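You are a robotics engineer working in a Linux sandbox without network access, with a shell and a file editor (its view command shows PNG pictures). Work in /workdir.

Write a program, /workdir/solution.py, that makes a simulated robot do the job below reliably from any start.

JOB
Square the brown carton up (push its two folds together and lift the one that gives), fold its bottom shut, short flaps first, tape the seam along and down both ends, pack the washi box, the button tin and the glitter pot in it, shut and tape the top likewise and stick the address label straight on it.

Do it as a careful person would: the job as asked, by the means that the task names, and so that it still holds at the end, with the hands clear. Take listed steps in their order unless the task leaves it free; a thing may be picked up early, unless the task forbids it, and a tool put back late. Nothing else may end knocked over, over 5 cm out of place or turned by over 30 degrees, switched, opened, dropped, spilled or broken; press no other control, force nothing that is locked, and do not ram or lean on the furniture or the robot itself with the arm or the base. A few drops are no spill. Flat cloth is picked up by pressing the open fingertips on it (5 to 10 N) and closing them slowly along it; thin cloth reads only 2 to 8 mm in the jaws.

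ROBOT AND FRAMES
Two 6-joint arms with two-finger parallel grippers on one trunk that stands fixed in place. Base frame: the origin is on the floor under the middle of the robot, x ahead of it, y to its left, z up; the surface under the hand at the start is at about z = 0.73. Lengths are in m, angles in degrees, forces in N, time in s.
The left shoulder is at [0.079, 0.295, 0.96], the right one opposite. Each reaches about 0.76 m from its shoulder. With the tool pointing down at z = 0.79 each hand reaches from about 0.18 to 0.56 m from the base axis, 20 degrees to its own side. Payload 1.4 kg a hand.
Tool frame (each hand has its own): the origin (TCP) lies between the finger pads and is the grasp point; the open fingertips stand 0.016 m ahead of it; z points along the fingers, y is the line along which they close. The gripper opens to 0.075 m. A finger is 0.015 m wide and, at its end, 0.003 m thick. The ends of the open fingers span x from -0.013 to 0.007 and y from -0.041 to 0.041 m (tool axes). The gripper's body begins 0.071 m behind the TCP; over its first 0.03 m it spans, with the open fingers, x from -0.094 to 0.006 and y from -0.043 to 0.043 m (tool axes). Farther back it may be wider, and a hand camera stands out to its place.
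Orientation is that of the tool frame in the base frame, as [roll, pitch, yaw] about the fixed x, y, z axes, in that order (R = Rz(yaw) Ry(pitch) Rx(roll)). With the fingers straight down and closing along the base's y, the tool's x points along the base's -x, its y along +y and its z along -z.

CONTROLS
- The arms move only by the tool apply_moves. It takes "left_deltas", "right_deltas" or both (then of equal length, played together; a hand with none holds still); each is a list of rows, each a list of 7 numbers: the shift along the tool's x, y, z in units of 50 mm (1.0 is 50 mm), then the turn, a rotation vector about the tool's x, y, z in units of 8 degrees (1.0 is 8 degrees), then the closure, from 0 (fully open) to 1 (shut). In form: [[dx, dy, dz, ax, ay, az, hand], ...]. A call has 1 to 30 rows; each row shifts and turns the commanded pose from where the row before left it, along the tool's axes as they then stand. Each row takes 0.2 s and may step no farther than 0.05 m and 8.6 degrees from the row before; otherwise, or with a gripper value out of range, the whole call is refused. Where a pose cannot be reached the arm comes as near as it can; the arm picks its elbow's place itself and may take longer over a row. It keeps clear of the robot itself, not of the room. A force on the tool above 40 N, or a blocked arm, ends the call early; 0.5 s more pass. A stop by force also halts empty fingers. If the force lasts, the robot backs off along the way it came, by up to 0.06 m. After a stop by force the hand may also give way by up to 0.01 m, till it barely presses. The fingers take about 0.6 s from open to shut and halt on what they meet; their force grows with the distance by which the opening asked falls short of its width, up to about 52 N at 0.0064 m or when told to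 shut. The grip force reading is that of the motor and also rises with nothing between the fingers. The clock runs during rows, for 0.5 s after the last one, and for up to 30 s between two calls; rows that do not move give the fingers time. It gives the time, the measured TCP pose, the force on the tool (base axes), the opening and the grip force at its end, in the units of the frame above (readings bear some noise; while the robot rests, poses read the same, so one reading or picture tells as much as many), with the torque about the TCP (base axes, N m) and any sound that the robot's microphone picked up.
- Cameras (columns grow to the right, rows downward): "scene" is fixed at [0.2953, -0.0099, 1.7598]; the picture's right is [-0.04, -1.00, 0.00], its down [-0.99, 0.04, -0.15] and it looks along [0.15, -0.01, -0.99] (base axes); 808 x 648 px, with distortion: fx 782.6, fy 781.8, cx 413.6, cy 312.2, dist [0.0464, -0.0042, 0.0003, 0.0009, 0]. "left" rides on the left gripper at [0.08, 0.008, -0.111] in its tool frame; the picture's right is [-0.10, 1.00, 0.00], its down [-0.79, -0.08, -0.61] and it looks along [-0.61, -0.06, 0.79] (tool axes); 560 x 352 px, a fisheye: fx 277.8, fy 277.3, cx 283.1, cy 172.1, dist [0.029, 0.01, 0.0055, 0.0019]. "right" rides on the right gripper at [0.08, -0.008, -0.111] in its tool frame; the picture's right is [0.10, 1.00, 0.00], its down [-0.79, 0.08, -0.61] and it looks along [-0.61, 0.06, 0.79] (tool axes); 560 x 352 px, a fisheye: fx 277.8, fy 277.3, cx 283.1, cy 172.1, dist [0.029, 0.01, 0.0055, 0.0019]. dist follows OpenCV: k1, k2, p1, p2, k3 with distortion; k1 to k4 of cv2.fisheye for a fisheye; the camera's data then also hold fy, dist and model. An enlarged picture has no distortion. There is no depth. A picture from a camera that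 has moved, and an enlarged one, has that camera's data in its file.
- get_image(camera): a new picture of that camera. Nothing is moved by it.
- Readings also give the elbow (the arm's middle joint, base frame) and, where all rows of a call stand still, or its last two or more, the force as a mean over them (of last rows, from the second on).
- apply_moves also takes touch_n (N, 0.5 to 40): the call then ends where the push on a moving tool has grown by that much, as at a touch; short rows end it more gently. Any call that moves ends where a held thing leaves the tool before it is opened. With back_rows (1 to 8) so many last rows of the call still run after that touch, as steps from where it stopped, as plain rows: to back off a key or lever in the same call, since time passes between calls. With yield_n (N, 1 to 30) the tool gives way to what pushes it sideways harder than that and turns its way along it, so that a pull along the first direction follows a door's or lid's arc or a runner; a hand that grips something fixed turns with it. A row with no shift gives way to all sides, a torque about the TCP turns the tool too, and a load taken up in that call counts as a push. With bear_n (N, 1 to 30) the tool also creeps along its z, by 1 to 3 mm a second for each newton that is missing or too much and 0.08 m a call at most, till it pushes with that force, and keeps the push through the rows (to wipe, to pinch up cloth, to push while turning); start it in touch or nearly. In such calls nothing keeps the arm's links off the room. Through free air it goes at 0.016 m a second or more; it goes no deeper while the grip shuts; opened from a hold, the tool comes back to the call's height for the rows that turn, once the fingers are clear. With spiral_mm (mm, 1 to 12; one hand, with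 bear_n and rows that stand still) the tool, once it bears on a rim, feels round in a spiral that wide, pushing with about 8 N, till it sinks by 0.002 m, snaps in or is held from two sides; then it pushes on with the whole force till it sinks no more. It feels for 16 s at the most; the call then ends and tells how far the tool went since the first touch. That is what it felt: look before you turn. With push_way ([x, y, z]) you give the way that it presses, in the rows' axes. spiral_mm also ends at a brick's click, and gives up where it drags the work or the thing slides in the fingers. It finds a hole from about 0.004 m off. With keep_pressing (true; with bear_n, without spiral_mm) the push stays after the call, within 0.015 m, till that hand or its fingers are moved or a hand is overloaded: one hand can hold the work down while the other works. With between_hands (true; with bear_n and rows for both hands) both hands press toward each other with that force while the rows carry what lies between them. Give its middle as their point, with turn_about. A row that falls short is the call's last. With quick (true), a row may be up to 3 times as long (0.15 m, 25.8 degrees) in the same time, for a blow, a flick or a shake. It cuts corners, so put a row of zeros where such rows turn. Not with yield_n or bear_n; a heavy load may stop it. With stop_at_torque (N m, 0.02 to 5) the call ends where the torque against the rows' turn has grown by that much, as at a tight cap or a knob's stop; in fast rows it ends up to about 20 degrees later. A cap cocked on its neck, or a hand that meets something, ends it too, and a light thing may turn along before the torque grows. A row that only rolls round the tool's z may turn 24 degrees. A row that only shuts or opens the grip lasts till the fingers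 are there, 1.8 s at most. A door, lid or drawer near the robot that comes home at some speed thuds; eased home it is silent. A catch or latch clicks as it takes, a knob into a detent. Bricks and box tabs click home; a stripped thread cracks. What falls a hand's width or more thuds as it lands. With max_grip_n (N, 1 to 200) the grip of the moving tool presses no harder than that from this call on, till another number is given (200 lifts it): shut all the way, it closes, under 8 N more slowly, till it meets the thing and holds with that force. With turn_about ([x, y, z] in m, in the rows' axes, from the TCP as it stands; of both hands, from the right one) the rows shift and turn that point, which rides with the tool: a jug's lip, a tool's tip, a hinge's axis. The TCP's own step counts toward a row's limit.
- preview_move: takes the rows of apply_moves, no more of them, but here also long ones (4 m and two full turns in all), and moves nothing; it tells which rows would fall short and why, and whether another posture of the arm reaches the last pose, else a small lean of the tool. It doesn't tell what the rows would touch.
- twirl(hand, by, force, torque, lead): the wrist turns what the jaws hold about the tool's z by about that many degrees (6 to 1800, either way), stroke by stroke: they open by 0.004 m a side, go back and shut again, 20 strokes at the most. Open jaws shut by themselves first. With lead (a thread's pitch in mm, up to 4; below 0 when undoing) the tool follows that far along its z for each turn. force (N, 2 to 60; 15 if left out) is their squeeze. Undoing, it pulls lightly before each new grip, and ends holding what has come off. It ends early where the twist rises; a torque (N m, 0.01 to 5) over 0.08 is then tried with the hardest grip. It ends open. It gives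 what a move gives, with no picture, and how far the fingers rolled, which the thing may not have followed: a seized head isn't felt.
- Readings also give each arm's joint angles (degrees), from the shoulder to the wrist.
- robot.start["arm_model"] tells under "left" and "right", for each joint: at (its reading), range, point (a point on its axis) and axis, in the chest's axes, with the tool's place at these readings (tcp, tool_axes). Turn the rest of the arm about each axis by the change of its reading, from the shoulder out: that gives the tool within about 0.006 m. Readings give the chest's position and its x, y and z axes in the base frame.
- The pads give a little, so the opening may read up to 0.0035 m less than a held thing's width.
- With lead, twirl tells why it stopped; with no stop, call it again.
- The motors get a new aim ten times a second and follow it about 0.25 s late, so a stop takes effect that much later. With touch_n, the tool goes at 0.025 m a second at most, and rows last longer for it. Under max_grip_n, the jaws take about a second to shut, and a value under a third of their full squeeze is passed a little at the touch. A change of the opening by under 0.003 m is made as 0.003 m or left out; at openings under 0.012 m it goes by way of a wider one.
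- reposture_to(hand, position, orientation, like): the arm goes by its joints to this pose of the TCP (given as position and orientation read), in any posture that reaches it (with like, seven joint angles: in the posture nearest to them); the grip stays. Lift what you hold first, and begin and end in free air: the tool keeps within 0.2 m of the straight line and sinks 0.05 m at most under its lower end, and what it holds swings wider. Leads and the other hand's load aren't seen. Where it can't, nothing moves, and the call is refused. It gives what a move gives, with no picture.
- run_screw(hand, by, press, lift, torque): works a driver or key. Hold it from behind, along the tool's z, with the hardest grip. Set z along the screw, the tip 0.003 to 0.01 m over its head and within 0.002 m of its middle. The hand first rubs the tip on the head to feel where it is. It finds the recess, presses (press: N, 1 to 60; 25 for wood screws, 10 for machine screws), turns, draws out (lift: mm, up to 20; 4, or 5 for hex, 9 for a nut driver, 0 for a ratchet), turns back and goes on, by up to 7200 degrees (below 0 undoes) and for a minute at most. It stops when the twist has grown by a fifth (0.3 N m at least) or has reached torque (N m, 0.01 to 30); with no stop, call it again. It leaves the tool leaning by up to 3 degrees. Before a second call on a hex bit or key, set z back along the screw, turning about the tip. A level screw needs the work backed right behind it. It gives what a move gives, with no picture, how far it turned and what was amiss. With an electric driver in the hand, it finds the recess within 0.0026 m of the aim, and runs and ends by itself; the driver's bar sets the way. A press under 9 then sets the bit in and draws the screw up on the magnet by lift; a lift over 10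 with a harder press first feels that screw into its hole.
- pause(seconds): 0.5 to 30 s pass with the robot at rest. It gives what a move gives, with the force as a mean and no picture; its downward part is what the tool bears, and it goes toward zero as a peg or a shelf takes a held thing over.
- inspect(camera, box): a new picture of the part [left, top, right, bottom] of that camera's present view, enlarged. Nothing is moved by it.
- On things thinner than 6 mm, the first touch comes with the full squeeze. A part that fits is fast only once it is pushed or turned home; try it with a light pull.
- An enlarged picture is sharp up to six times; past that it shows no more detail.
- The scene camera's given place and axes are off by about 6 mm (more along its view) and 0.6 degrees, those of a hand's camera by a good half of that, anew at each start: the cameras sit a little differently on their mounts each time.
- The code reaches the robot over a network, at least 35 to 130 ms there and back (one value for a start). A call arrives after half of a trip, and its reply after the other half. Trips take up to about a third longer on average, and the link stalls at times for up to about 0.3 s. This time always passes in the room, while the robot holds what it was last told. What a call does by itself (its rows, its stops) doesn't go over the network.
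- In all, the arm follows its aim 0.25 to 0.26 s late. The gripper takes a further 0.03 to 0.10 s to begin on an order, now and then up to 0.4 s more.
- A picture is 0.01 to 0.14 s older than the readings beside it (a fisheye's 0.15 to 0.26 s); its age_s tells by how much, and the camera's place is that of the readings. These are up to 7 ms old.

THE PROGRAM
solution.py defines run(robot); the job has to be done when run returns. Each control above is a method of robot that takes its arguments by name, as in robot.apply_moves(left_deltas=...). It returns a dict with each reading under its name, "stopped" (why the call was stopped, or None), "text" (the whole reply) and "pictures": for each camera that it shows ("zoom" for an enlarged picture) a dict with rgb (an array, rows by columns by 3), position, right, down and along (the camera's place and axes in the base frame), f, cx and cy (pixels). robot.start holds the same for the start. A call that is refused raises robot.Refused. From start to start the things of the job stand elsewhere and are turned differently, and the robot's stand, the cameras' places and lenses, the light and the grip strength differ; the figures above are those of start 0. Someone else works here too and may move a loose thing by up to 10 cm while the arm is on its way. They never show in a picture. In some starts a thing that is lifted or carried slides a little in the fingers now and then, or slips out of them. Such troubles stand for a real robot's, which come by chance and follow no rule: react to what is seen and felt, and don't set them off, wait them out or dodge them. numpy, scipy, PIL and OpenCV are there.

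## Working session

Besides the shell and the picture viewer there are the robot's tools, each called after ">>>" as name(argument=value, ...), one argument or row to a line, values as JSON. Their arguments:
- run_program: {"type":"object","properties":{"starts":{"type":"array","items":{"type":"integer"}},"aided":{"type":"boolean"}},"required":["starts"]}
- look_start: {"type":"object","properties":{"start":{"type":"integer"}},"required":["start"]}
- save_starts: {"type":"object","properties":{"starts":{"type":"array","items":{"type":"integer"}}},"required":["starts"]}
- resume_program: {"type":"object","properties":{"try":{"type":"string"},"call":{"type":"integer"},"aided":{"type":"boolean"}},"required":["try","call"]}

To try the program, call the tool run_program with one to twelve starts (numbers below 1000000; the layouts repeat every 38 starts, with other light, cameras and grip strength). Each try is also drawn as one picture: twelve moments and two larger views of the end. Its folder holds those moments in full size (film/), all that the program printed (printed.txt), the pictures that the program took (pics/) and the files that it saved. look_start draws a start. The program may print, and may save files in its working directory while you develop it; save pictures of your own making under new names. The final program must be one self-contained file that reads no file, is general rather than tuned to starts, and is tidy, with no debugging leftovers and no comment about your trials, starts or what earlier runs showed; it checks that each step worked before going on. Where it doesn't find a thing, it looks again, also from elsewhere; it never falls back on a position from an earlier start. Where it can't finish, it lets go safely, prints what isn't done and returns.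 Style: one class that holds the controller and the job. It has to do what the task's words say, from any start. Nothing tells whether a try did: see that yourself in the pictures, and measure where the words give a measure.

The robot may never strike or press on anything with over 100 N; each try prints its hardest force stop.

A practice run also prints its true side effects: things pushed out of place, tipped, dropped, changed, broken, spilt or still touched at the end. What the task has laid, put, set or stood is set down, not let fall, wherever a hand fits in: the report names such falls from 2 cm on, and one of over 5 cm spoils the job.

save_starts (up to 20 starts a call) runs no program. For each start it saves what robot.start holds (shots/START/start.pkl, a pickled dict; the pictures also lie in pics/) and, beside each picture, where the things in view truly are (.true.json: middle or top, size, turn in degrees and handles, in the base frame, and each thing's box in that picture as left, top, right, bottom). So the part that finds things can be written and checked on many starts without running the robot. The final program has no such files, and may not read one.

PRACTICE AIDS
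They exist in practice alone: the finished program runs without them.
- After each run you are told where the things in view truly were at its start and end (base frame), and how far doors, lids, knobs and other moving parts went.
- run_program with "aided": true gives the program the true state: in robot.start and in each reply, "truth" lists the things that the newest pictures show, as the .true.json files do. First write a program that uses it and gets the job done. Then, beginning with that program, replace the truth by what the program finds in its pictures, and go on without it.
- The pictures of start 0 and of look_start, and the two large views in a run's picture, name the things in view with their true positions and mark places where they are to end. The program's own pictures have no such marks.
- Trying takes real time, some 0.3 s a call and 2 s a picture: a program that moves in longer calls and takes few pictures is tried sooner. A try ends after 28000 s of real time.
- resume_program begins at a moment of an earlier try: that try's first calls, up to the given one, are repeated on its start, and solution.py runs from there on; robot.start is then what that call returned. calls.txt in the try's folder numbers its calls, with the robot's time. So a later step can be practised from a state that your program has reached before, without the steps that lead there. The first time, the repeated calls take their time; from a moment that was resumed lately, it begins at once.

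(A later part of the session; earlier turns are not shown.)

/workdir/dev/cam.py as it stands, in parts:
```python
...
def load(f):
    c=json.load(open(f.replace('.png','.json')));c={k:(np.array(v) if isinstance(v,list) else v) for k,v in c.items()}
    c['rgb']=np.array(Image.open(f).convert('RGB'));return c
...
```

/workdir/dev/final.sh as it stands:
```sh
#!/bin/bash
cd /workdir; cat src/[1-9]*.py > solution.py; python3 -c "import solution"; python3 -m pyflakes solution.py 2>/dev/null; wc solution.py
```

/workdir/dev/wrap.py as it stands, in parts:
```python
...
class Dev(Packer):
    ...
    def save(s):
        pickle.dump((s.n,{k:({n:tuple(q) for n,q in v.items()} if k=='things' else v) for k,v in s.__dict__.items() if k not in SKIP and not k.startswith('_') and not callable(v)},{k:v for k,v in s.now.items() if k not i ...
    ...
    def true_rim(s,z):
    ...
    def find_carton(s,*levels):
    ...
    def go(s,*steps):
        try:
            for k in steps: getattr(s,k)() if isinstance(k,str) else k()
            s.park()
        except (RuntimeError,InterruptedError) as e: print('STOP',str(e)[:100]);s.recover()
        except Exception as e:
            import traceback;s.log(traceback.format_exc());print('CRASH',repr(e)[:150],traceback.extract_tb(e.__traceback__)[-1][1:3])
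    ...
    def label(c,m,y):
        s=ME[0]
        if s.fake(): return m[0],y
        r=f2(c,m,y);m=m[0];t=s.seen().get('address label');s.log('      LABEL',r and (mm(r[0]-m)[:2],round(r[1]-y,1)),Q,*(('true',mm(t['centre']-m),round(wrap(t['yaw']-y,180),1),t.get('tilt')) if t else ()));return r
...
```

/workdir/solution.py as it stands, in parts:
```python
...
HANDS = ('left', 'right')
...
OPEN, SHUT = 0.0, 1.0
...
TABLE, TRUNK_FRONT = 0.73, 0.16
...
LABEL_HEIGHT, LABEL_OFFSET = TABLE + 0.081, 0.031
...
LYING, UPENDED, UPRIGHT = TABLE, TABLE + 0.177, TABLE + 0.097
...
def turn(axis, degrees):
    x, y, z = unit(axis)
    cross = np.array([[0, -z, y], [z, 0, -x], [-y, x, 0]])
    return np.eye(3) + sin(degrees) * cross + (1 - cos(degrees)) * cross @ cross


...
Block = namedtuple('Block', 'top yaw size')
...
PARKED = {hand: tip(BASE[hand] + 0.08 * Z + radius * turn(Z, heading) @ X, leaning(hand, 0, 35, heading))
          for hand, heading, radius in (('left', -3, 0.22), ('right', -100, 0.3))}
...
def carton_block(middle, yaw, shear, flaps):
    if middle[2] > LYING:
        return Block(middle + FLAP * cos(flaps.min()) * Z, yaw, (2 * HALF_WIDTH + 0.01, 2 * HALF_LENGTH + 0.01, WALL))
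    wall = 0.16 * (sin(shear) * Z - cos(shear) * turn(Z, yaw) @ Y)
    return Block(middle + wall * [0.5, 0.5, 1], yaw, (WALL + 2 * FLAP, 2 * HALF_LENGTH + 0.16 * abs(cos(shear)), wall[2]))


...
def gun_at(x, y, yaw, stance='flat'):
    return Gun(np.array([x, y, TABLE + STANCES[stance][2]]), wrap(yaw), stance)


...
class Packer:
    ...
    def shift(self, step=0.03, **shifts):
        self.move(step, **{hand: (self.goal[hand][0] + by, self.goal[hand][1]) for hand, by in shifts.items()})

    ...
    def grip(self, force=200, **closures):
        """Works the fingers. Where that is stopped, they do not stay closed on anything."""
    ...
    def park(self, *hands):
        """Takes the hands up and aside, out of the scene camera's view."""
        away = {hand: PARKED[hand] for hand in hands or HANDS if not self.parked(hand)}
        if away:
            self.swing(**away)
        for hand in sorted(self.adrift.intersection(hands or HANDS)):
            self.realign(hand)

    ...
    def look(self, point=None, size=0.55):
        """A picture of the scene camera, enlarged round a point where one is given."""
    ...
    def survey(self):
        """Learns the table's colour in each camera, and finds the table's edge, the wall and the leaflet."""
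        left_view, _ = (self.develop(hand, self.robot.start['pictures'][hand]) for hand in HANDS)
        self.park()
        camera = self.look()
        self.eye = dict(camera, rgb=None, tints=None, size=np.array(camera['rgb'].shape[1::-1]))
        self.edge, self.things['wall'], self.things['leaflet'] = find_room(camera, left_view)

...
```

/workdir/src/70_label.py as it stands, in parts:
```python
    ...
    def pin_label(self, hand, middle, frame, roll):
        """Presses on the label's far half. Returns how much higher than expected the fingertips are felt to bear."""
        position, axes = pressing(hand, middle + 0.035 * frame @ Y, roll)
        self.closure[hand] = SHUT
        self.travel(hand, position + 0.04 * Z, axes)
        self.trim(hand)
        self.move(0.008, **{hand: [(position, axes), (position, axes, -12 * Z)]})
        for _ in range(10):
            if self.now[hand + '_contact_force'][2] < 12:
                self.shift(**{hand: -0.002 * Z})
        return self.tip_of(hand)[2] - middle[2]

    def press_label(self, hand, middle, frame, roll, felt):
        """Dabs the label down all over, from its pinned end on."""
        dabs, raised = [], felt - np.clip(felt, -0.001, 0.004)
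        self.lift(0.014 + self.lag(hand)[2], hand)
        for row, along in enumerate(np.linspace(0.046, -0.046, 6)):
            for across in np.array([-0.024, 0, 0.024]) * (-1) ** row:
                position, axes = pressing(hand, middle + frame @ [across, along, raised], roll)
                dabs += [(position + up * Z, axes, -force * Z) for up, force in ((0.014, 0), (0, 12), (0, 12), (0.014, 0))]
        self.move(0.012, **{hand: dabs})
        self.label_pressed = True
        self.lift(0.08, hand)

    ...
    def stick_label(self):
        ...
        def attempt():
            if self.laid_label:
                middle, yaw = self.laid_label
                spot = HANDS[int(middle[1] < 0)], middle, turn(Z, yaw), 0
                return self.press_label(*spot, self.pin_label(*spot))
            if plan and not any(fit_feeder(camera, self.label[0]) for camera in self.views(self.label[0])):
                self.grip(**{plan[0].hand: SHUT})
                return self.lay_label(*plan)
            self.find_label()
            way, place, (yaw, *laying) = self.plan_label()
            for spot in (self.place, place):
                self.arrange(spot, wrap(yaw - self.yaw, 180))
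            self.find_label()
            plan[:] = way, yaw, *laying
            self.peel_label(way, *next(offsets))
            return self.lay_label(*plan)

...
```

```bash
cd /workdir; sed -i 's/np.clip(felt, -0.001, 0.004)/np.clip(felt, -0.003, 0.004)/' src/70_label.py
cat > tmp/cling.py <<'E'
def run(robot):
    b=Dev(robot);b.closure.update(left=SHUT,right=SHUT)
    b.aim['right']=b.goal['right']=PARKED['right']
    c=b.look();b.middle,b.yaw=b.true_rim(UPRIGHT+.004);b.level=UPRIGHT;b.things['carton']=carton_block(b.middle,b.yaw,90,np.full(4,90))
    frame=turn(Z,b.yaw+180)
    b.shift(0.008,left=frame@[0,0,.06])
    b.grip(left=.85)
    b.shift(left=frame@[0,-.03,.04]);b.park('left')
    from PIL import Image
    import json
    b.survey()
    b.gun=b.gun_rest=b.gun_home=gun_at(0.36,-0.63,21)
    b.label=np.array([0.628,0.153,LABEL_HEIGHT]),-67
    b.things['feeder']=Block(b.label[0]+0.014*turn(Z,-67)@Y,-67,(0.12,0.142,0.075))
    b.place=np.r_[b.middle[0],-0.2,TABLE];b.find_carton(UPRIGHT)
    first={'n':0}
    fl,pl,ll,ar=b.find_label,b.peel_label,b.lay_label,b.arrange
    b.find_label=b.peel_label=b.arrange=lambda *a:None
    def lay(*a):
        print('plan',a);b.find_label,b.peel_label,b.lay_label,b.arrange=fl,pl,ll,ar
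    b.lay_label=lay
    b.go('stick_label');print(b.laid_label,b.yaw)
E
cat src/[1-8]*.py dev/wrap.py tmp/cling.py > solution.py; python3 -c "import solution"
```

```text
(no output)
```

>>> resume_program(
  try="161_start279",
  call=823,
  aided=true,
)

```text
start 279: the program crashed; ended at 1441 s after 5 calls; force stops 0; side effects: swap label is still touched; swap label does not stay where it was left; picture: runs/164_start279/film.png
truly, at the start (base frame, m): brown carton middle [0.43, -0.195, 0.732], turned -97.0 degrees; washi box middle [0.442, 0.074, 0.75], turned -70.0 degrees; brown carton inside top [0.388, -0.189, 0.813], turned -97.0 degrees; button tin middle [0.503, 0.149, 0.752], turned -57.0 degrees; glitter pot middle [0.538, 0.066, 0.761], turned -67.0 degrees; address label middle [0.628, 0.153, 0.811], turned -67.0 degrees; brown carton left bottom flap middle [0.349, -0.154, 0.738], turned to 0.0 degrees (shut 90.0, open 0.0); brown carton front bottom flap middle [0.342, -0.184, 0.732], turned to 0.0 degrees (shut 90.0, open 0.0); brown carton left wall middle [0.434, -0.165, 0.738], turned to 2.0 degrees (shut 90.0, open 0.0); brown carton left top flap middle [0.518, -0.175, 0.738], turned to 0.0 degrees (shut 90.0, open 0.0); brown carton back bottom flap middle [0.322, -0.342, 0.741], turned to 0.0 degrees (shut 90.0, open 0.0); brown carton front top flap middle [0.518, -0.206, 0.732], turned to 0.0 degrees (shut 90.0, open 0.0); brown carton back wall middle [0.41, -0.353, 0.741], turned to 178.0 degrees (shut 90.0, open 0.0); brown carton back top flap middle [0.499, -0.364, 0.741], turned to 0.0 degrees (shut 90.0, open 0.0); card mat middle [0.562, 0.125, 0.733], turned -67.0 degrees; label feeder middle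 [0.652, 0.163, 0.773], turned -67.0 degrees
truly, at the end (base frame, m): brown carton middle [0.492, -0.173, 0.78], turned -63.0 degrees; address label middle [0.308, 0.271, 1.012], turned -25.0 degrees
truly, parts that move: brown carton left bottom flap turns from 90 (shut) to 0 (open) degrees: 0 at the start, 0 to 0 on the way, 0 at the end; brown carton front bottom flap turns from 90 (shut) to 0 (open) degrees: 0 at the start, 0 to 0 on the way, 0 at the end; brown carton left wall turns from 90 (shut) to 0 (open) degrees: 2 at the start, 2 to 87.8 on the way, 87.8 at the end; brown carton left top flap turns from 90 (shut) to 0 (open) degrees: 0 at the start, 0 to 90 on the way, 90 at the end; brown carton back bottom flap turns from 90 (shut) to 0 (open) degrees: 0 at the start, 0 to 0 on the way, 0 at the end; brown carton front top flap turns from 90 (shut) to 0 (open) degrees: 0 at the start, 0 to 90.3 on the way, 90.3 at the end; brown carton back wall turns from 90 (shut) to 0 (open) degrees: 178 at the start, 92.2 to 178 on the way, 92.2 at the end; brown carton back top flap turns from 90 (shut) to 0 (open) degrees: 0 at the start, 0 to 90.3 on the way, 90.3 at the end
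Traceback (most recent call last):
  File "solution.py", line 2181, in run
    b.survey()
    ~~~~~~~~^^
  File "solution.py", line 825, in survey
    left_view, _ = (self.develop(hand, self.robot.start['pictures'][hand]) for hand in HANDS)
    ^^^^^^^^^^^^
  File "solution.py", line 825, in <genexpr>
    left_view, _ = (self.develop(hand, self.robot.start['pictures'][hand]) for hand in HANDS)
                                       ~~~~~~~~~~~~~~~~~~~~~~~~~~~~^^^^^^
KeyError: 'left'
```

```bash
cd /workdir; ls runs/161_start279/pics | head -8; cat runs/161_start279/pics/000_left.json | head -c 600; ls shots | tr '\n' ' '
```

```text
000_left.json
000_left.png
000_right.json
000_right.png
000_scene.json
000_scene.png
002_scene.json
002_scene.png
{"position": [0.2465, 0.0836, 1.0631], "right": [0.1068, 0.9943, 0.0042], "down": [0.7792, -0.0863, 0.6208], "along": [0.6177, -0.063, -0.7839], "f": 277.8, "cx": 283.1, "cy": 172.1, "fy": 277.3, "dist": [0.029, 0.01, 0.0055, 0.0019], "model": "fisheye", "age_s": 0.179}0 1 10 11 12 13 14 15 16 17 18 19 2 20 21 22 23 24 25 26 27 28 29 3 30 300 301 302 303 304 305 306 307 308 309 31 310 311 312 313 314 315 316 317 318 319 32 33 34 35 36 37 38 39 4 40 41 42 43 44 45 46 47 48 49 5 50 51 52 53 54 55 56 57 6 7 8 9 
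```

```bash
cd /workdir; python3 - <<'E'
s=open('tmp/cling.py').read()
s=s.replace("    b.survey()\n","    b.robot.start['pictures']={h:dict(json.load(open(f'/workdir/runs/161_start279/pics/000_{h}.json')),rgb=np.array(Image.open(f'/workdir/runs/161_start279/pics/000_{h}.png').convert('RGB'))) for h in HANDS}\n    b.wood={};b.survey()\n")
open('tmp/cling.py','w').write(s)
E
cat src/[1-8]*.py dev/wrap.py tmp/cling.py > solution.py; python3 -c "import solution"
```

```text
(no output)
```

>>> resume_program(
  try="161_start279",
  call=823,
  aided=true,
)

```text
start 279: the program ran to its end; ended at 1894 s after 186 calls; force stops 0; side effects: none; picture: runs/165_start279/film.png
truly, at the start (base frame, m): brown carton middle [0.43, -0.195, 0.732], turned -97.0 degrees; washi box middle [0.442, 0.074, 0.75], turned -70.0 degrees; brown carton inside top [0.388, -0.189, 0.813], turned -97.0 degrees; button tin middle [0.503, 0.149, 0.752], turned -57.0 degrees; glitter pot middle [0.538, 0.066, 0.761], turned -67.0 degrees; address label middle [0.628, 0.153, 0.811], turned -67.0 degrees; brown carton left bottom flap middle [0.349, -0.154, 0.738], turned to 0.0 degrees (shut 90.0, open 0.0); brown carton front bottom flap middle [0.342, -0.184, 0.732], turned to 0.0 degrees (shut 90.0, open 0.0); brown carton left wall middle [0.434, -0.165, 0.738], turned to 2.0 degrees (shut 90.0, open 0.0); brown carton left top flap middle [0.518, -0.175, 0.738], turned to 0.0 degrees (shut 90.0, open 0.0); brown carton back bottom flap middle [0.322, -0.342, 0.741], turned to 0.0 degrees (shut 90.0, open 0.0); brown carton front top flap middle [0.518, -0.206, 0.732], turned to 0.0 degrees (shut 90.0, open 0.0); brown carton back wall middle [0.41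, -0.353, 0.741], turned to 178.0 degrees (shut 90.0, open 0.0); brown carton back top flap middle [0.499, -0.364, 0.741], turned to 0.0 degrees (shut 90.0, open 0.0); card mat middle [0.562, 0.125, 0.733], turned -67.0 degrees; label feeder middle [0.652, 0.163, 0.773], turned -67.0 degrees
truly, at the end (base frame, m): brown carton middle [0.479, -0.145, 0.78], turned -64.0 degrees; address label middle [0.357, 0.21, 0.731], turned 8.0 degrees
truly, parts that move: brown carton left bottom flap turns from 90 (shut) to 0 (open) degrees: 0 at the start, 0 to 0 on the way, 0 at the end; brown carton front bottom flap turns from 90 (shut) to 0 (open) degrees: 0 at the start, 0 to 0 on the way, 0 at the end; brown carton left wall turns from 90 (shut) to 0 (open) degrees: 2 at the start, 2 to 87.8 on the way, 87.8 at the end; brown carton left top flap turns from 90 (shut) to 0 (open) degrees: 0 at the start, 0 to 90 on the way, 90 at the end; brown carton back bottom flap turns from 90 (shut) to 0 (open) degrees: 0 at the start, 0 to 0 on the way, 0 at the end; brown carton front top flap turns from 90 (shut) to 0 (open) degrees: 0 at the start, 0 to 90.3 on the way, 90.1 at the end; brown carton back wall turns from 90 (shut) to 0 (open) degrees: 178 at the start, 92.2 to 178 on the way, 92.2 at the end; brown carton back top flap turns from 90 (shut) to 0 (open) degrees: 0 at the start, 0 to 90.3 on the way, 90.3 at the end
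plan (Pinch(hand='left', side=0, slope=0, tilt=20, flip=-1), np.float64(207.66169853114548), 1, 70)
STOP sticking the label on did not work
None 26.06658036500815
```

View /workdir/runs/165_start279/film.png

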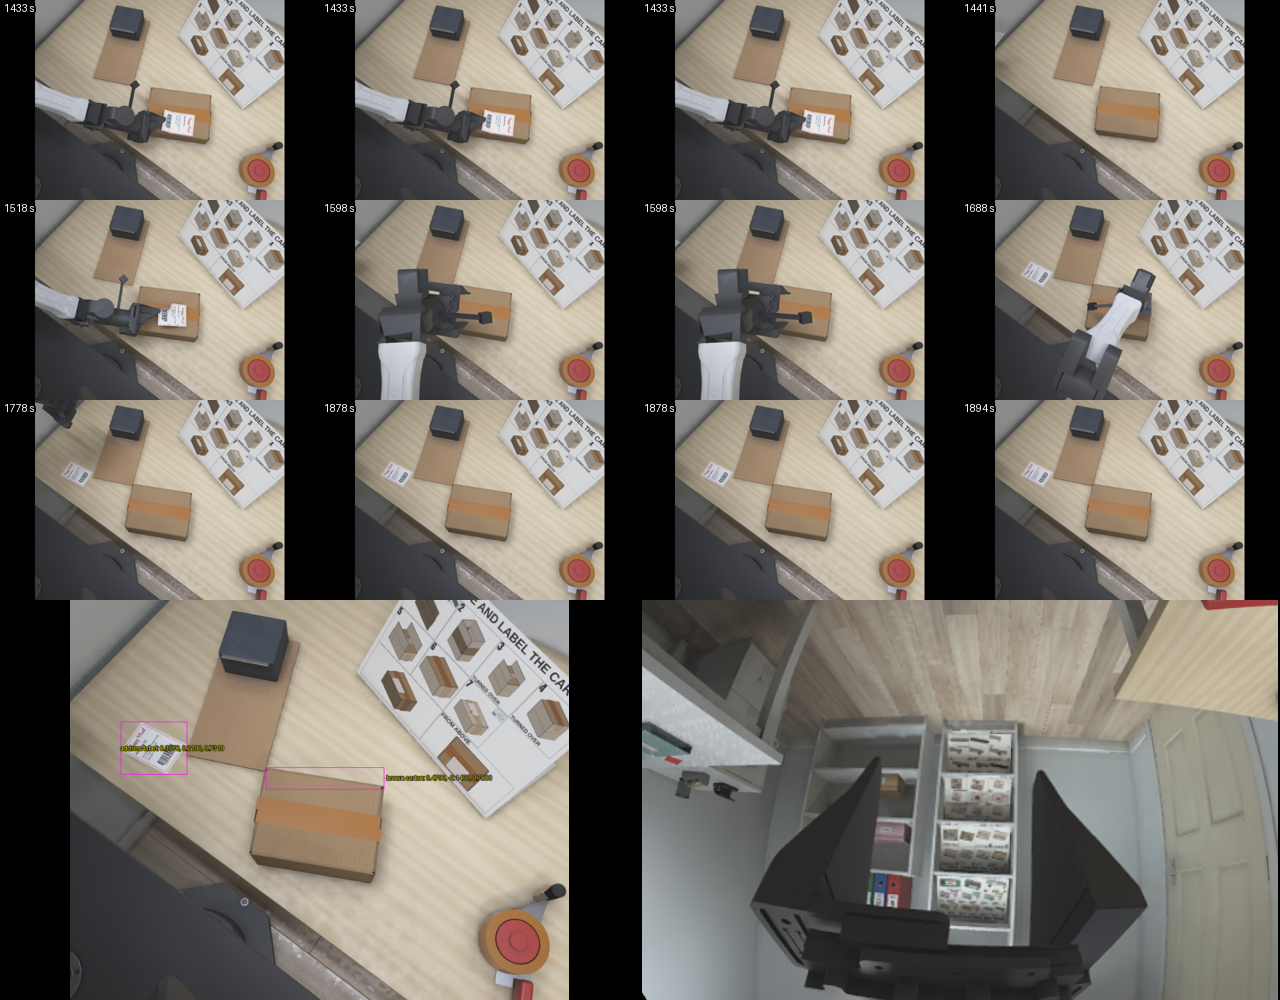

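```bash
cd /workdir; head -60 runs/165_start279/log.txt | cut -c1-130
```

```text
  1 get_image scene
  2 1435 run:sh l [ 392 -230  905] e [ 3  1 -5] [0 0 1] F [ 1 -2 -3] o 0 m 27 
      wall 88 B [-999,-999,-999,-999] T [90,90,90,90] None -63.0 90
  3 1436 run:gr l [ 392 -229  905] e [ 2  2 -6] [1 0 1] F [ 0  1 -4] o 11 m 27 
  4 1437 run:sh l [ 380 -208  949] e [ 5 -3 -1] [0 0 1] F [ 3 -3 -1] o 11 m 27 
  5 1441 park:sw l [ 280  287 1045] e [ 0 -2  5] [ 1 -1  0] F [1 0 2] o 11 m 25 
  6 get_image scene
  7 inspect scene [190, 146, 729, 604]
      carton T [ 433 -213] 28 90 [86 90 80 90] err [-131  -77] 0.7
      label plan left 0 0 20 -1 [ 439 -200] [208.   1.  70.]
  8 inspect scene [162, 132, 699, 589]
      carton T [ 433 -213] 28 90 [90 90 78 90] err [-132  -77] 1.2
  9 inspect scene [113, 88, 747, 628]
      LABEL None 0.0 true [-158  469  173] -58.2 88
 10 1450 travel:sw r [ 345 -199 1054] e [-2  5 -1] [ 1  0 -1] F [ 0 -2  0] o 75 m 17 
 11 pause 0.5
 12 get_image right
 13 1458 park:sw r [   4 -587 1039] e [-4  9 -1] [1 1 0] F [ 0  2 -2] o 75 m 32 
      LABEL None 0.0 true [-168  474  169] -58.2 88
 14 1464 travel:sw r [ 357 -230 1063] e [-1  5 -1] [ 1  0 -1] F [-1 -2 -3] o 75 m 18 
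 15 pause 0.5
 16 get_image right
 17 1471 park:sw r [   3 -589 1039] e [-5  7 -1] [1 0 0] F [ 1  2 -1] o 75 m 32 
      LABEL None -0.35 true [-173  477  168] -57.2 88
 18 1478 travel:sw r [ 333 -167 1049] e [-2  3 -3] [ 1  0 -1] F [-2 -3 -3] o 75 m 17 
 19 pause 0.5
 20 get_image right
 21 1486 park:sw r [   5 -587 1040] e [-3  9  0] [0 1 0] F [ 1  3 -3] o 75 m 32 
      LABEL None 0.0 true [-173  477  168] -57.2 88
 22 inspect scene [21, 0, 543, 443]
 23 1489 travel:sw l [ 485  156 1041] e [-9  2 -5] [-1  1  2] F [-4  3 -1] o 75 m 26 
 24 pause 0.5
 25 get_image left
 26 1494 park:sw l [ 278  290 1044] e [-2  2  4] [2 0 0] F [0 0 2] o 75 m 25 
 27 1498 travel:sw l [ 469  106 1037] e [-5  1 -6] [-1  1  2] F [-4  4 -2] o 75 m 32 
 28 pause 0.5
 29 get_image left
 30 1503 park:sw l [ 277  291 1043] e [-2  3  3] [2 0 0] F [ 0 -1  1] o 75 m 25 
 31 1506 travel:sw l [ 497  207 1058] e [-10   1  -2] [-1  1  2] F [-4  2 -2] o 75 m 27 
 32 pause 0.5
 33 get_image left
 34 1510 park:sw l [ 276  289 1043] e [-3  0  3] [1 0 1] F [2 0 2] o 75 m 25 
 35 1511 attempt:gr l [ 271  286 1041] e [-9 -3  1] [1 1 1] F [0 0 2] o 0 m 25 
 36 1516 travel:sw l [ 399 -202  931] e [  3   7 -14] [2 3 2] F [-3  4  2] o 1 m 28 
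 37 1517 lay_label:mo l [ 398 -202  887] e [ 4  5 -8] [2 1 2] F [0 0 2] o 1 m 28 
 38 1518 lay_label:tr l [ 397 -206  895] e [2 1 0] [0 0 1] F [0 0 2] o 1 m 27 
 39 1520 lay_label:mo l [ 388 -198  855] e [ 2 -7 11] [-3 -2  0] F [-1  0  1] o 1 m 26 
 40 inspect scene [289, 267, 565, 501]
      LABEL (array([ 8, -6]), np.float64(3.2)) 0.52 true [ -1 -17  19] 2.8 10
 41 1521 lay_label:mo l [ 384 -188  854] e [ 4 -4 10] [-2 -2  1] F [ 3 -5  1] o 0 m 24 
 42 inspect scene [289, 267, 565, 501]
      LABEL (array([2, 1]), np.float64(1.1)) 0.51 true [-8 -9 19] 0.8 11
 43 1525 travel:sw r [ 419 -255  903] e [-3  4  1] [0 0 1] F [-2  0  0] o 0 m 35 
 44 1525 travel:mo r [ 417 -254  878] e [-5  4  3] [0 1 0] F [0 0 1] o 0 m 41 
 45 1526 pin_label:tr r [ 424 -257  875] e [2 1 0] [ 0 -1  0] F [-1  0  3] o 0 m 42 
 46 1528 pin_label:mo r [ 419 -261  829] e [-3 -3 -6] [-1  0 -1] F [ 0  0 12] o 0 m 50 
 47 1529 pin_label:sh r [ 420 -261  828] e [-2 -3 -5] [ 0  0 -1] F [-1  0 13] o 0 m 50 
 48 1530 lay_label:gr l [ 383 -187  852] e [ 2 -3  8] [-2 -1  1] F [ 2 -2 -1] o 11 m 24 
 49 1532 lay_label:sh l [ 362 -157  864] e [ 1 -8  8] [-3 -1  0] F [  6 -11  -5] o 11 m 24 
      wall 88 B [-999,-999,-999,-999] T [90,90,90,90] None -64.0 90
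```

```bash
cd /workdir; sed -n 60,72p runs/165_start279/log.txt | cut -c1-130; echo; grep -h -E "pin_label|run:" runs/163_start279/log.txt | cut -c1-120; for d in runs/15[0-9]_*; do [ -f $d/log.txt ] && grep -E "pin_label:mo|lay_label:sh" $d/log.txt | head -3 | sed -E 's/.*(F \[[^]]*\]).*/\1/' | tr '\n' ' ' | sed "s|\$| $d\n|"; done | grep F | tail -40; python3 - <<'E'
from PIL import Image
import glob
fs=sorted(glob.glob('/workdir/runs/165_start279/pics/*.png'));print([f[-14:] for f in fs[:22]])
E
```

```text
      wall 88 B [-999,-999,-999,-999] T [90,90,90,90] None -64.0 90
 50 1533 lay_label:sh l [ 347 -131  943] e [ 0 -8  7] [-2 -1  0] F [ 2 -1 -1] o 11 m 24 
 51 1537 park:sw l [ 279  284 1044] e [-1 -4  4] [ 1 -1 -1] F [ 0  1 -2] o 11 m 25 
 52 1538 press_lab:li r [ 421 -259  834] e [-1 -1 -6] [0 0 0] F [ 0  0 -2] o 0 m 49 
 53 1544 press_lab:mo r [ 402 -267  842] e [ -3 -91  -3] [ -1  -1 -14] F [ 3 -1 -1] o 0 m 50 
 54 1551 press_lab:mo r [ 426 -230  825] e [ 21 -55 -20] [-2  1 -9] F [ 0 -2 11] o 0 m 49 
 55 1557 press_lab:mo r [ 403 -224  838] e [ -2 -48  -8] [-1 -1 -7] F [-2 -1  1] o 0 m 50 
 56 1564 press_lab:mo r [ 387 -209  825] e [-18 -34 -20] [-2  1 -4] F [ 0 -1 12] o 0 m 52 
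 57 1570 press_lab:mo r [ 402 -181  829] e [ -3  -5 -16] [-1  1  0] F [-2  0  2] o 0 m 50 
 58 1572 press_lab:mo r [ 408 -179  840] e [ 3 -4 -5] [-1 -1  0] F [ 0  0 -2] o 0 m 48 
 59 1573 press_lab:li r [ 413 -177  922] e [ 8 -1 -3] [-1 -2  0] F [-1  0 -2] o 0 m 31 
 60 1577 park:sw r [   7 -589 1037] e [-1  7 -3] [ 1 -1 -1] F [-1 -2  3] o 0 m 32 
 61 inspect scene [161, 132, 699, 589]

  4 1438 pin_label:tr r [ 423 -296  874] e [-1  1 -1] [0 0 0] F [-3  1 -1] o 0 m 41 
  5 1440 pin_label:mo r [ 416 -301  827] e [-8 -4 -8] [-2  2  0] F [0 0 2] o 0 m 49 
  6 1441 pin_label:sh r [ 415 -301  827] e [-9 -4 -6] [-2  2  0] F [0 0 7] o 0 m 49 
  7 1441 pin_label:sh r [ 415 -301  827] e [-9 -4 -4] [-2  2  0] F [-1  0 11] o 0 m 50 
  8 1442 pin_label:sh r [ 415 -299  826] e [-9 -3 -3] [-1  2  0] F [-1 -1 16] o 0 m 50 
  9 1443 run:gr l [ 392 -229  851] e [3 2 0] [0 0 1] F [-2  3  1] o 11 m 27 
 10 1445 run:sh l [ 371 -192  852] e [  0   4 -11] [2 1 1] F [ 4 -4 -2] o 11 m 27 
 11 1446 run:sh l [ 358 -175  945] e [ 2 -5  2] [-1 -1  0] F [ 2 -4  0] o 11 m 27 
F [ 0  0 16] F [ 2 -3 -3] F [ 2 -2 -1]  runs/152_start244
F [ 1 -1 13] F [ 2 -3 -2] F [-1  0 -2]  runs/152_start245
F [ 2  0 13] F [ 4 -3 -2] F [ 4 -3 -2]  runs/152_start246
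F [ 3  0 13] F [ 6 -4 -2] F [ 5 -4  0]  runs/152_start247
F [-2  0 13] F [ 4 -3 -3] F [ 5 -3  0]  runs/152_start248
F [-1 -1 14] F [ 2 -3 -2] F [ 1  2 -3]  runs/152_start249
F [-4 -1  9] F [ 3 -4 -3] F [ 2 -4 -1]  runs/152_start250
F [ 0  0 11] F [-1  4  2] F [ 1  0 -2]  runs/152_start252
F [-2  0  8] F [ 2 -5  2] F [ 2 -2 -1]  runs/152_start253
F [ 0 -1 16] F [ 2 -5  0] F [ 2 -3 -2]  runs/154_start253
F [-3 -1  2] F [ 2 -4  0] F [ 2 -3 -2]  runs/155_start253
F [0 1 6] F [ 2 -3 -3] F [ 1 -2 -2]  runs/158_start254
F [-2  4  9] F [ 1  2 -3] F [ 2  1 -2]  runs/158_start256
F [-1 -1 15] F [ 4 -3 -2] F [ 3 -3  0]  runs/158_start257
F [-3  0  9] F [ 0 -4 -2] F [ 2 -1 -1]  runs/158_start258
F [-2  0 12] F [ 5 -4 -3] F [ 2 -2 -1]  runs/158_start259
F [-1  1  8] F [ 4 -3 -2] F [ 1 -2 -1]  runs/158_start260
F [ 2  1 10] F [ 2 -3 -3] F [ 2 -2  0]  runs/158_start261
F [-3  3 13] F [ 2  2 -4] F [ 1  0 -1]  runs/158_start262
F [-2  2 18] F [ 1  2 -3] F [ 1  1 -2]  runs/158_start263
F [-1  0 11] F [ 1 -3 -2] F [-1  0 -2]  runs/158_start264
F [ 2  0 10] F [ 1 -2 -4] F [ 2 -2 -3]  runs/159_start255
F [-2  3 14] F [ 0  2 -3] F [ 2  0 -2]  runs/159_start262
F [ 0 -1 12] F [ 1 -3 -2] F [ 0  1 -2]  runs/159_start265
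F [-1  0 11] F [ 2 -3 -3] F [-1 -1 -3]  runs/159_start266
F [-2  0 10] F [ 3 -4 -2] F [ 2 -5 -2]  runs/159_start268
F [-4  0  6] F [ 3 -4 -2] F [ 4 -3 -2]  runs/159_start269
F [ 1 -3  8] F [ 1  0 -3] F [ 1  1 -2]  runs/159_start270
F [ 0  0 10] F [ 2 -4 -2] F [ 0 -4 -1]  runs/159_start271
F [-4  7 23] F [ 2  1 -3] F [ 1  1 -2]  runs/159_start272
F [-3  6 12] F [ 2  1 -4] F [ 0  1 -2]  runs/159_start273
F [1 0 8] F [ 2 -3 -2] F [ 0  0 -3]  runs/159_start274
['/1005_zoom.png', '/1006_zoom.png', '1009_right.png', '1013_right.png', '1018_right.png', '/1021_zoom.png', '/1024_left.png', '/1028_left.png', '/1033_left.png', '/1040_zoom.png', '/1061_zoom.png', '/1062_zoom.png', '1065_right.png', '1069_right.png', '1075_right.png', 's/886_zoom.png', '/887_scene.png', '/892_scene.png', 's/893_zoom.png', 's/894_zoom.png', 's/895_zoom.png', '/898_right.png']
```

```bash
cd /workdir; sed -i "s/if self.now\[hand + '_contact_force'\]\[2\] < 12:/if self.now[hand + '_contact_force'][2] < 18:/" src/70_label.py; grep -n "< 18" src/70_label.py
python3 - <<'E'
s=open('tmp/cling.py').read()
s=s.replace("    b.go('stick_label')","    ins=b.insist;b.insist=lambda w,s,d:ins(w,s,d,2)\n    b.views=lambda p,v=b.views:[next(v(p))]\n    b.go('stick_label')")
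open('tmp/cling.py','w').write(s)
E
cat src/[1-8]*.py dev/wrap.py tmp/cling.py > solution.py; python3 -c "import solution"; python3 - <<'E'
from PIL import Image
import glob,re
fs=sorted(glob.glob('/workdir/runs/165_start279/pics/*.png'),key=lambda f:int(f.split('/')[-1].split('_')[0]))
print([f.split('/')[-1] for f in fs[:18]])
sel=[f for f in fs[:18] if 'left' in f][:1]+[f for f in fs[:18] if 'zoom' in f][-4:-2]
W=Image.new('RGB',(1500,430))
for i,f in enumerate(sel):
    im=Image.open(f).convert('RGB');im.thumbnail((500,430));W.paste(im,(500*i,0))
W.save('/workdir/tmp/m.png')
E
```

```text
104:            if self.now[hand + '_contact_force'][2] < 18:
['886_zoom.png', '887_scene.png', '892_scene.png', '893_zoom.png', '894_zoom.png', '895_zoom.png', '898_right.png', '902_right.png', '906_right.png', '908_zoom.png', '911_left.png', '915_left.png', '919_left.png', '927_zoom.png', '929_zoom.png', '948_zoom.png', '949_zoom.png', '952_right.png']
```

>>> resume_program(
  try="161_start279",
  call=823,
  aided=true,
)

```text
start 279: the program ran to its end; ended at 1518 s after 44 calls; force stops 0; side effects: none; picture: runs/166_start279/film.png
truly, at the start (base frame, m): brown carton middle [0.43, -0.195, 0.732], turned -97.0 degrees; washi box middle [0.442, 0.074, 0.75], turned -70.0 degrees; brown carton inside top [0.388, -0.189, 0.813], turned -97.0 degrees; button tin middle [0.503, 0.149, 0.752], turned -57.0 degrees; glitter pot middle [0.538, 0.066, 0.761], turned -67.0 degrees; address label middle [0.628, 0.153, 0.811], turned -67.0 degrees; brown carton left bottom flap middle [0.349, -0.154, 0.738], turned to 0.0 degrees (shut 90.0, open 0.0); brown carton front bottom flap middle [0.342, -0.184, 0.732], turned to 0.0 degrees (shut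 90.0, open 0.0); brown carton left wall middle [0.434, -0.165, 0.738], turned to 2.0 degrees (shut 90.0, open 0.0); brown carton left top flap middle [0.518, -0.175, 0.738], turned to 0.0 degrees (shut 90.0, open 0.0); brown carton back bottom flap middle [0.322, -0.342, 0.741], turned to 0.0 degrees (shut 90.0, open 0.0); brown carton front top flap middle [0.518, -0.206, 0.732], turned to 0.0 degrees (shut 90.0, open 0.0); brown carton back wall middle [0.41, -0.353, 0.741], turned to 178.0 degrees (shut 90.0, open 0.0); brown carton back top flap middle [0.499, -0.364, 0.741], turned to 0.0 degrees (shut 90.0, open 0.0); card mat middle [0.562, 0.125, 0.733], turned -67.0 degrees; label feeder middle [0.652, 0.163, 0.773], turned -67.0 degrees
truly, at the end (base frame, m): brown carton middle [0.491, -0.172, 0.78], turned -63.0 degrees; address label middle [0.398, -0.219, 0.83], turned -139.0 degrees
truly, parts that move: brown carton left bottom flap turns from 90 (shut) to 0 (open) degrees: 0 at the start, 0 to 0 on the way, 0 at the end; brown carton front bottom flap turns from 90 (shut) to 0 (open) degrees: 0 at the start, 0 to 0 on the way, 0 at the end; brown carton left wall turns from 90 (shut) to 0 (open) degrees: 2 at the start, 2 to 87.8 on the way, 87.8 at the end; brown carton left top flap turns from 90 (shut) to 0 (open) degrees: 0 at the start, 0 to 90 on the way, 90 at the end; brown carton back bottom flap turns from 90 (shut) to 0 (open) degrees: 0 at the start, 0 to 0 on the way, 0 at the end; brown carton front top flap turns from 90 (shut) to 0 (open) degrees: 0 at the start, 0 to 90.3 on the way, 90.2 at the end; brown carton back wall turns from 90 (shut) to 0 (open) degrees: 178 at the start, 92.2 to 178 on the way, 92.2 at the end;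 brown carton back top flap turns from 90 (shut) to 0 (open) degrees: 0 at the start, 0 to 90.3 on the way, 90.3 at the end
plan (Pinch(hand='left', side=0, slope=0, tilt=20, flip=-1), np.float64(207.79027547994195), 1, 70)
The label lies askew.
(array([ 0.408, -0.219,  0.835]), np.float64(41.5008152509649)) 27.67536390352558
```

View /workdir/tmp/m.png

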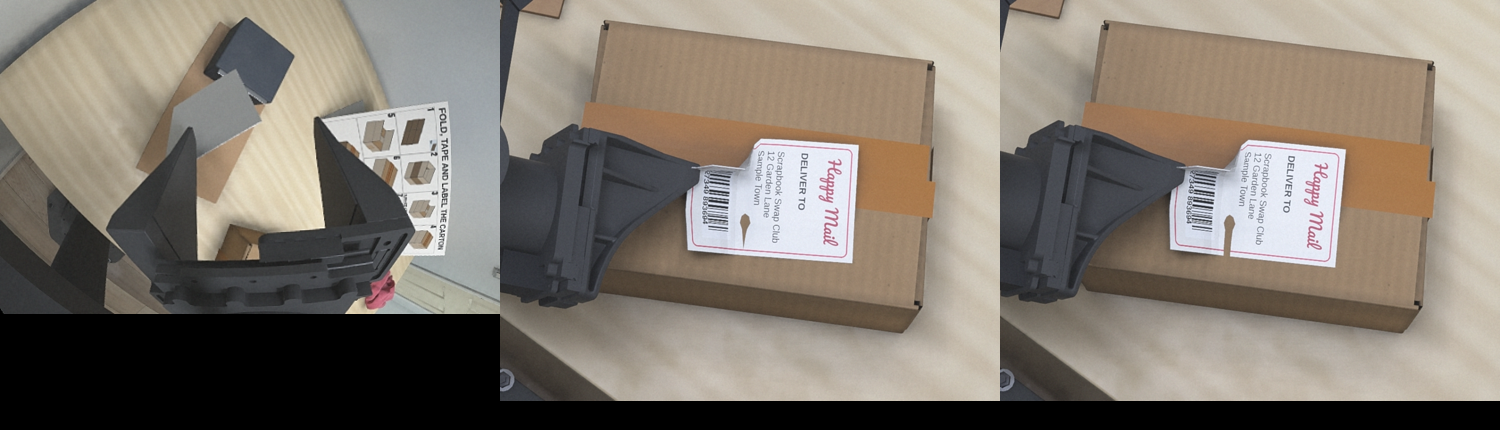

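```bash
cd /workdir; grep -E "LABEL|pin_label|lay_label" runs/166_start279/log.txt | cut -c1-120; sed -i "s/self.grip(\*\*{plan\[0\].hand: SHUT})/self.grip(**{plan[0].hand: 0.85})/" src/70_label.py; grep -n "plan\[0\].hand" src/70_label.py; cat src/[1-8]*.py dev/wrap.py tmp/cling.py > solution.py; python3 -c "import solution"
```

```text
      LABEL None 0.0 true [-191  479  158] -27.7 91
 13 1450 lay_label:mo l [ 397 -202  886] e [ 3  4 -9] [1 1 2] F [-1  1  2] o 0 m 27 
 14 1451 lay_label:tr l [ 397 -205  894] e [ 2  2 -1] [0 0 1] F [ 0 -1  2] o 0 m 27 
 15 1453 lay_label:mo l [ 388 -194  851] e [ 2 -3  7] [-2 -1  0] F [-1  0  1] o 0 m 26 
      LABEL (array([44, 23]), np.float64(47.1)) 0.63 true [31 20 11] 46.3 21
 17 1456 lay_label:mo l [ 380 -174  853] e [ 8 -3  9] [-1 -1  3] F [-3  3  2] o 0 m 4 
      LABEL (array([20, 19]), np.float64(16.5)) 0.63 true [ 7 16 11] 15.3 19
 19 1457 lay_label:mo l [ 371 -179  854] e [ 7 -3 10] [-2 -2  1] F [-4  3  2] o 0 m 2 
      LABEL (array([ 9, 12]), np.float64(12.6)) 0.71 true [-3  8 11] 12.3 18
 21 1458 lay_label:mo l [ 370 -183  854] e [ 5 -4 10] [-2 -2  2] F [-3  3  2] o 0 m 4 
 24 1463 pin_label:tr r [ 423 -256  875] e [1 1 0] [0 0 0] F [-3  0  1] o 0 m 41 
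 25 1465 pin_label:mo r [ 417 -261  828] e [-5 -4 -7] [-1  1  0] F [0 1 6] o 0 m 49 
 26 1466 pin_label:sh r [ 417 -261  827] e [-5 -4 -6] [-1  1  0] F [ 2  0 11] o 0 m 50 
 27 1467 pin_label:sh r [ 417 -261  827] e [-5 -3 -4] [-1  1  0] F [ 1  0 13] o 0 m 50 
 28 1468 pin_label:sh r [ 417 -260  826] e [-5 -2 -3] [-1  1  0] F [ 0 -1 15] o 0 m 51 
 29 1468 pin_label:sh r [ 417 -260  826] e [-5 -2 -1] [-1  1  0] F [-2 -2 21] o 0 m 51 
 30 1469 lay_label:gr l [ 369 -181  852] e [ 4 -2  8] [-1 -1  2] F [0 1 2] o 11 m 4 
 31 1471 lay_label:sh l [ 345 -143  854] e [-1  0 -2] [0 0 0] F [ 3 -4 -2] o 11 m 3 
 32 1472 lay_label:sh l [ 333 -124  947] e [ 1 -7 11] [-2 -2  1] F [ 3 -2  0] o 11 m 4 
      LABEL (array([-52, -21]), np.float64(13.8)) 0.79 true [-62 -21  -5] 13.3 0
137:                self.grip(**{plan[0].hand: 0.85})
```

```bash
cd /workdir; export OMP_NUM_THREADS=1; sed -i "s/self.grip(\*\*{plan\[0\].hand: 0.85})/self.grip(**{plan[0].hand: SHUT})/" src/70_label.py; time dev/mk2.sh < tmp/full.py 2>&1 | tail -8; dev/final.sh; cp solution.py tmp/final_167.py; diff tmp/final_161.py solution.py
```

```text
eased call 195 right 8 [  -2.   48.   26.  105.   74. -104.] 0.994
eased call 203 left 6 [43. 84. 14. 44. 72. 54.] 1.029
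eased call 203 left 6 [43. 84. 14. 44. 72. 54.] 1.029
eased call 204 right 7 [-36.  83.  14.  98.  51. -36.] 1.037
eased call 204 right 19 [-37.  70.  14. 112.  51. -38.] 1.114
eased call 256 right 10 [-36.  73.  14. 102.  45. -32.] 1.058
label left 0 0 20 -1 [ 470 -150] [215.   1.  70.]
dry ok 472 calls 895 s
  1989  13141 107930 solution.py
31c31
< LABEL_HEIGHT, LABEL_OFFSET = TABLE + 0.081, 0.036
---
> LABEL_HEIGHT, LABEL_OFFSET = TABLE + 0.081, 0.031
1760c1760
<         self.pin_label(other, middle, frame, roll)
---
>         felt = self.pin_label(other, middle, frame, roll)
1765c1765
<         self.press_label(other, middle, frame, roll)
---
>         self.press_label(other, middle, frame, roll, felt)
1767a1768
>         """Presses on the label's far half. Returns how much higher than expected the fingertips are felt to bear."""
1772a1774,1777
>         for _ in range(10):
>             if self.now[hand + '_contact_force'][2] < 18:
>                 self.shift(**{hand: -0.002 * Z})
>         return self.tip_of(hand)[2] - middle[2]
1774c1779
<     def press_label(self, hand, middle, frame, roll):
---
>     def press_label(self, hand, middle, frame, roll, felt):
1776,1777c1781,1782
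<         dabs, raised = [], max(self.lag(hand)[2] - 0.004, 0)
<         self.lift(0.014 + raised, hand)
---
>         dabs, raised = [], felt - np.clip(felt, -0.003, 0.004)
>         self.lift(0.014 + self.lag(hand)[2], hand)
1795a1801
>         """Sticks the label on. One that is neither on the carton nor on the feeder after a go still clings to the finger."""
1799,1801c1805,1809
<                 hand = HANDS[int(middle[1] < 0)]
<                 self.pin_label(hand, middle, turn(Z, yaw), 0)
<                 return self.press_label(hand, middle, turn(Z, yaw), 0)
---
>                 spot = HANDS[int(middle[1] < 0)], middle, turn(Z, yaw), 0
>                 return self.press_label(*spot, self.pin_label(*spot))
>             if plan and not any(fit_feeder(camera, self.label[0]) for camera in self.views(self.label[0])):
>                 self.grip(**{plan[0].hand: SHUT})
>                 return self.lay_label(*plan)
1806a1815
>             plan[:] = way, yaw, *laying
1808c1817
<             return self.lay_label(way, yaw, *laying)
---
>             return self.lay_label(*plan)
1815c1824
<         offsets = iter(((-0.001, 0), (0.008, 0), (0.016, 0.01), (0.004, 0.018)))
---
>         plan, offsets = [], iter(((-0.001, 0), (0.008, 0), (0.016, 0.01), (0.004, 0.018)))
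real	0m13.468s
user	0m13.123s
sys	0m0.327s
```

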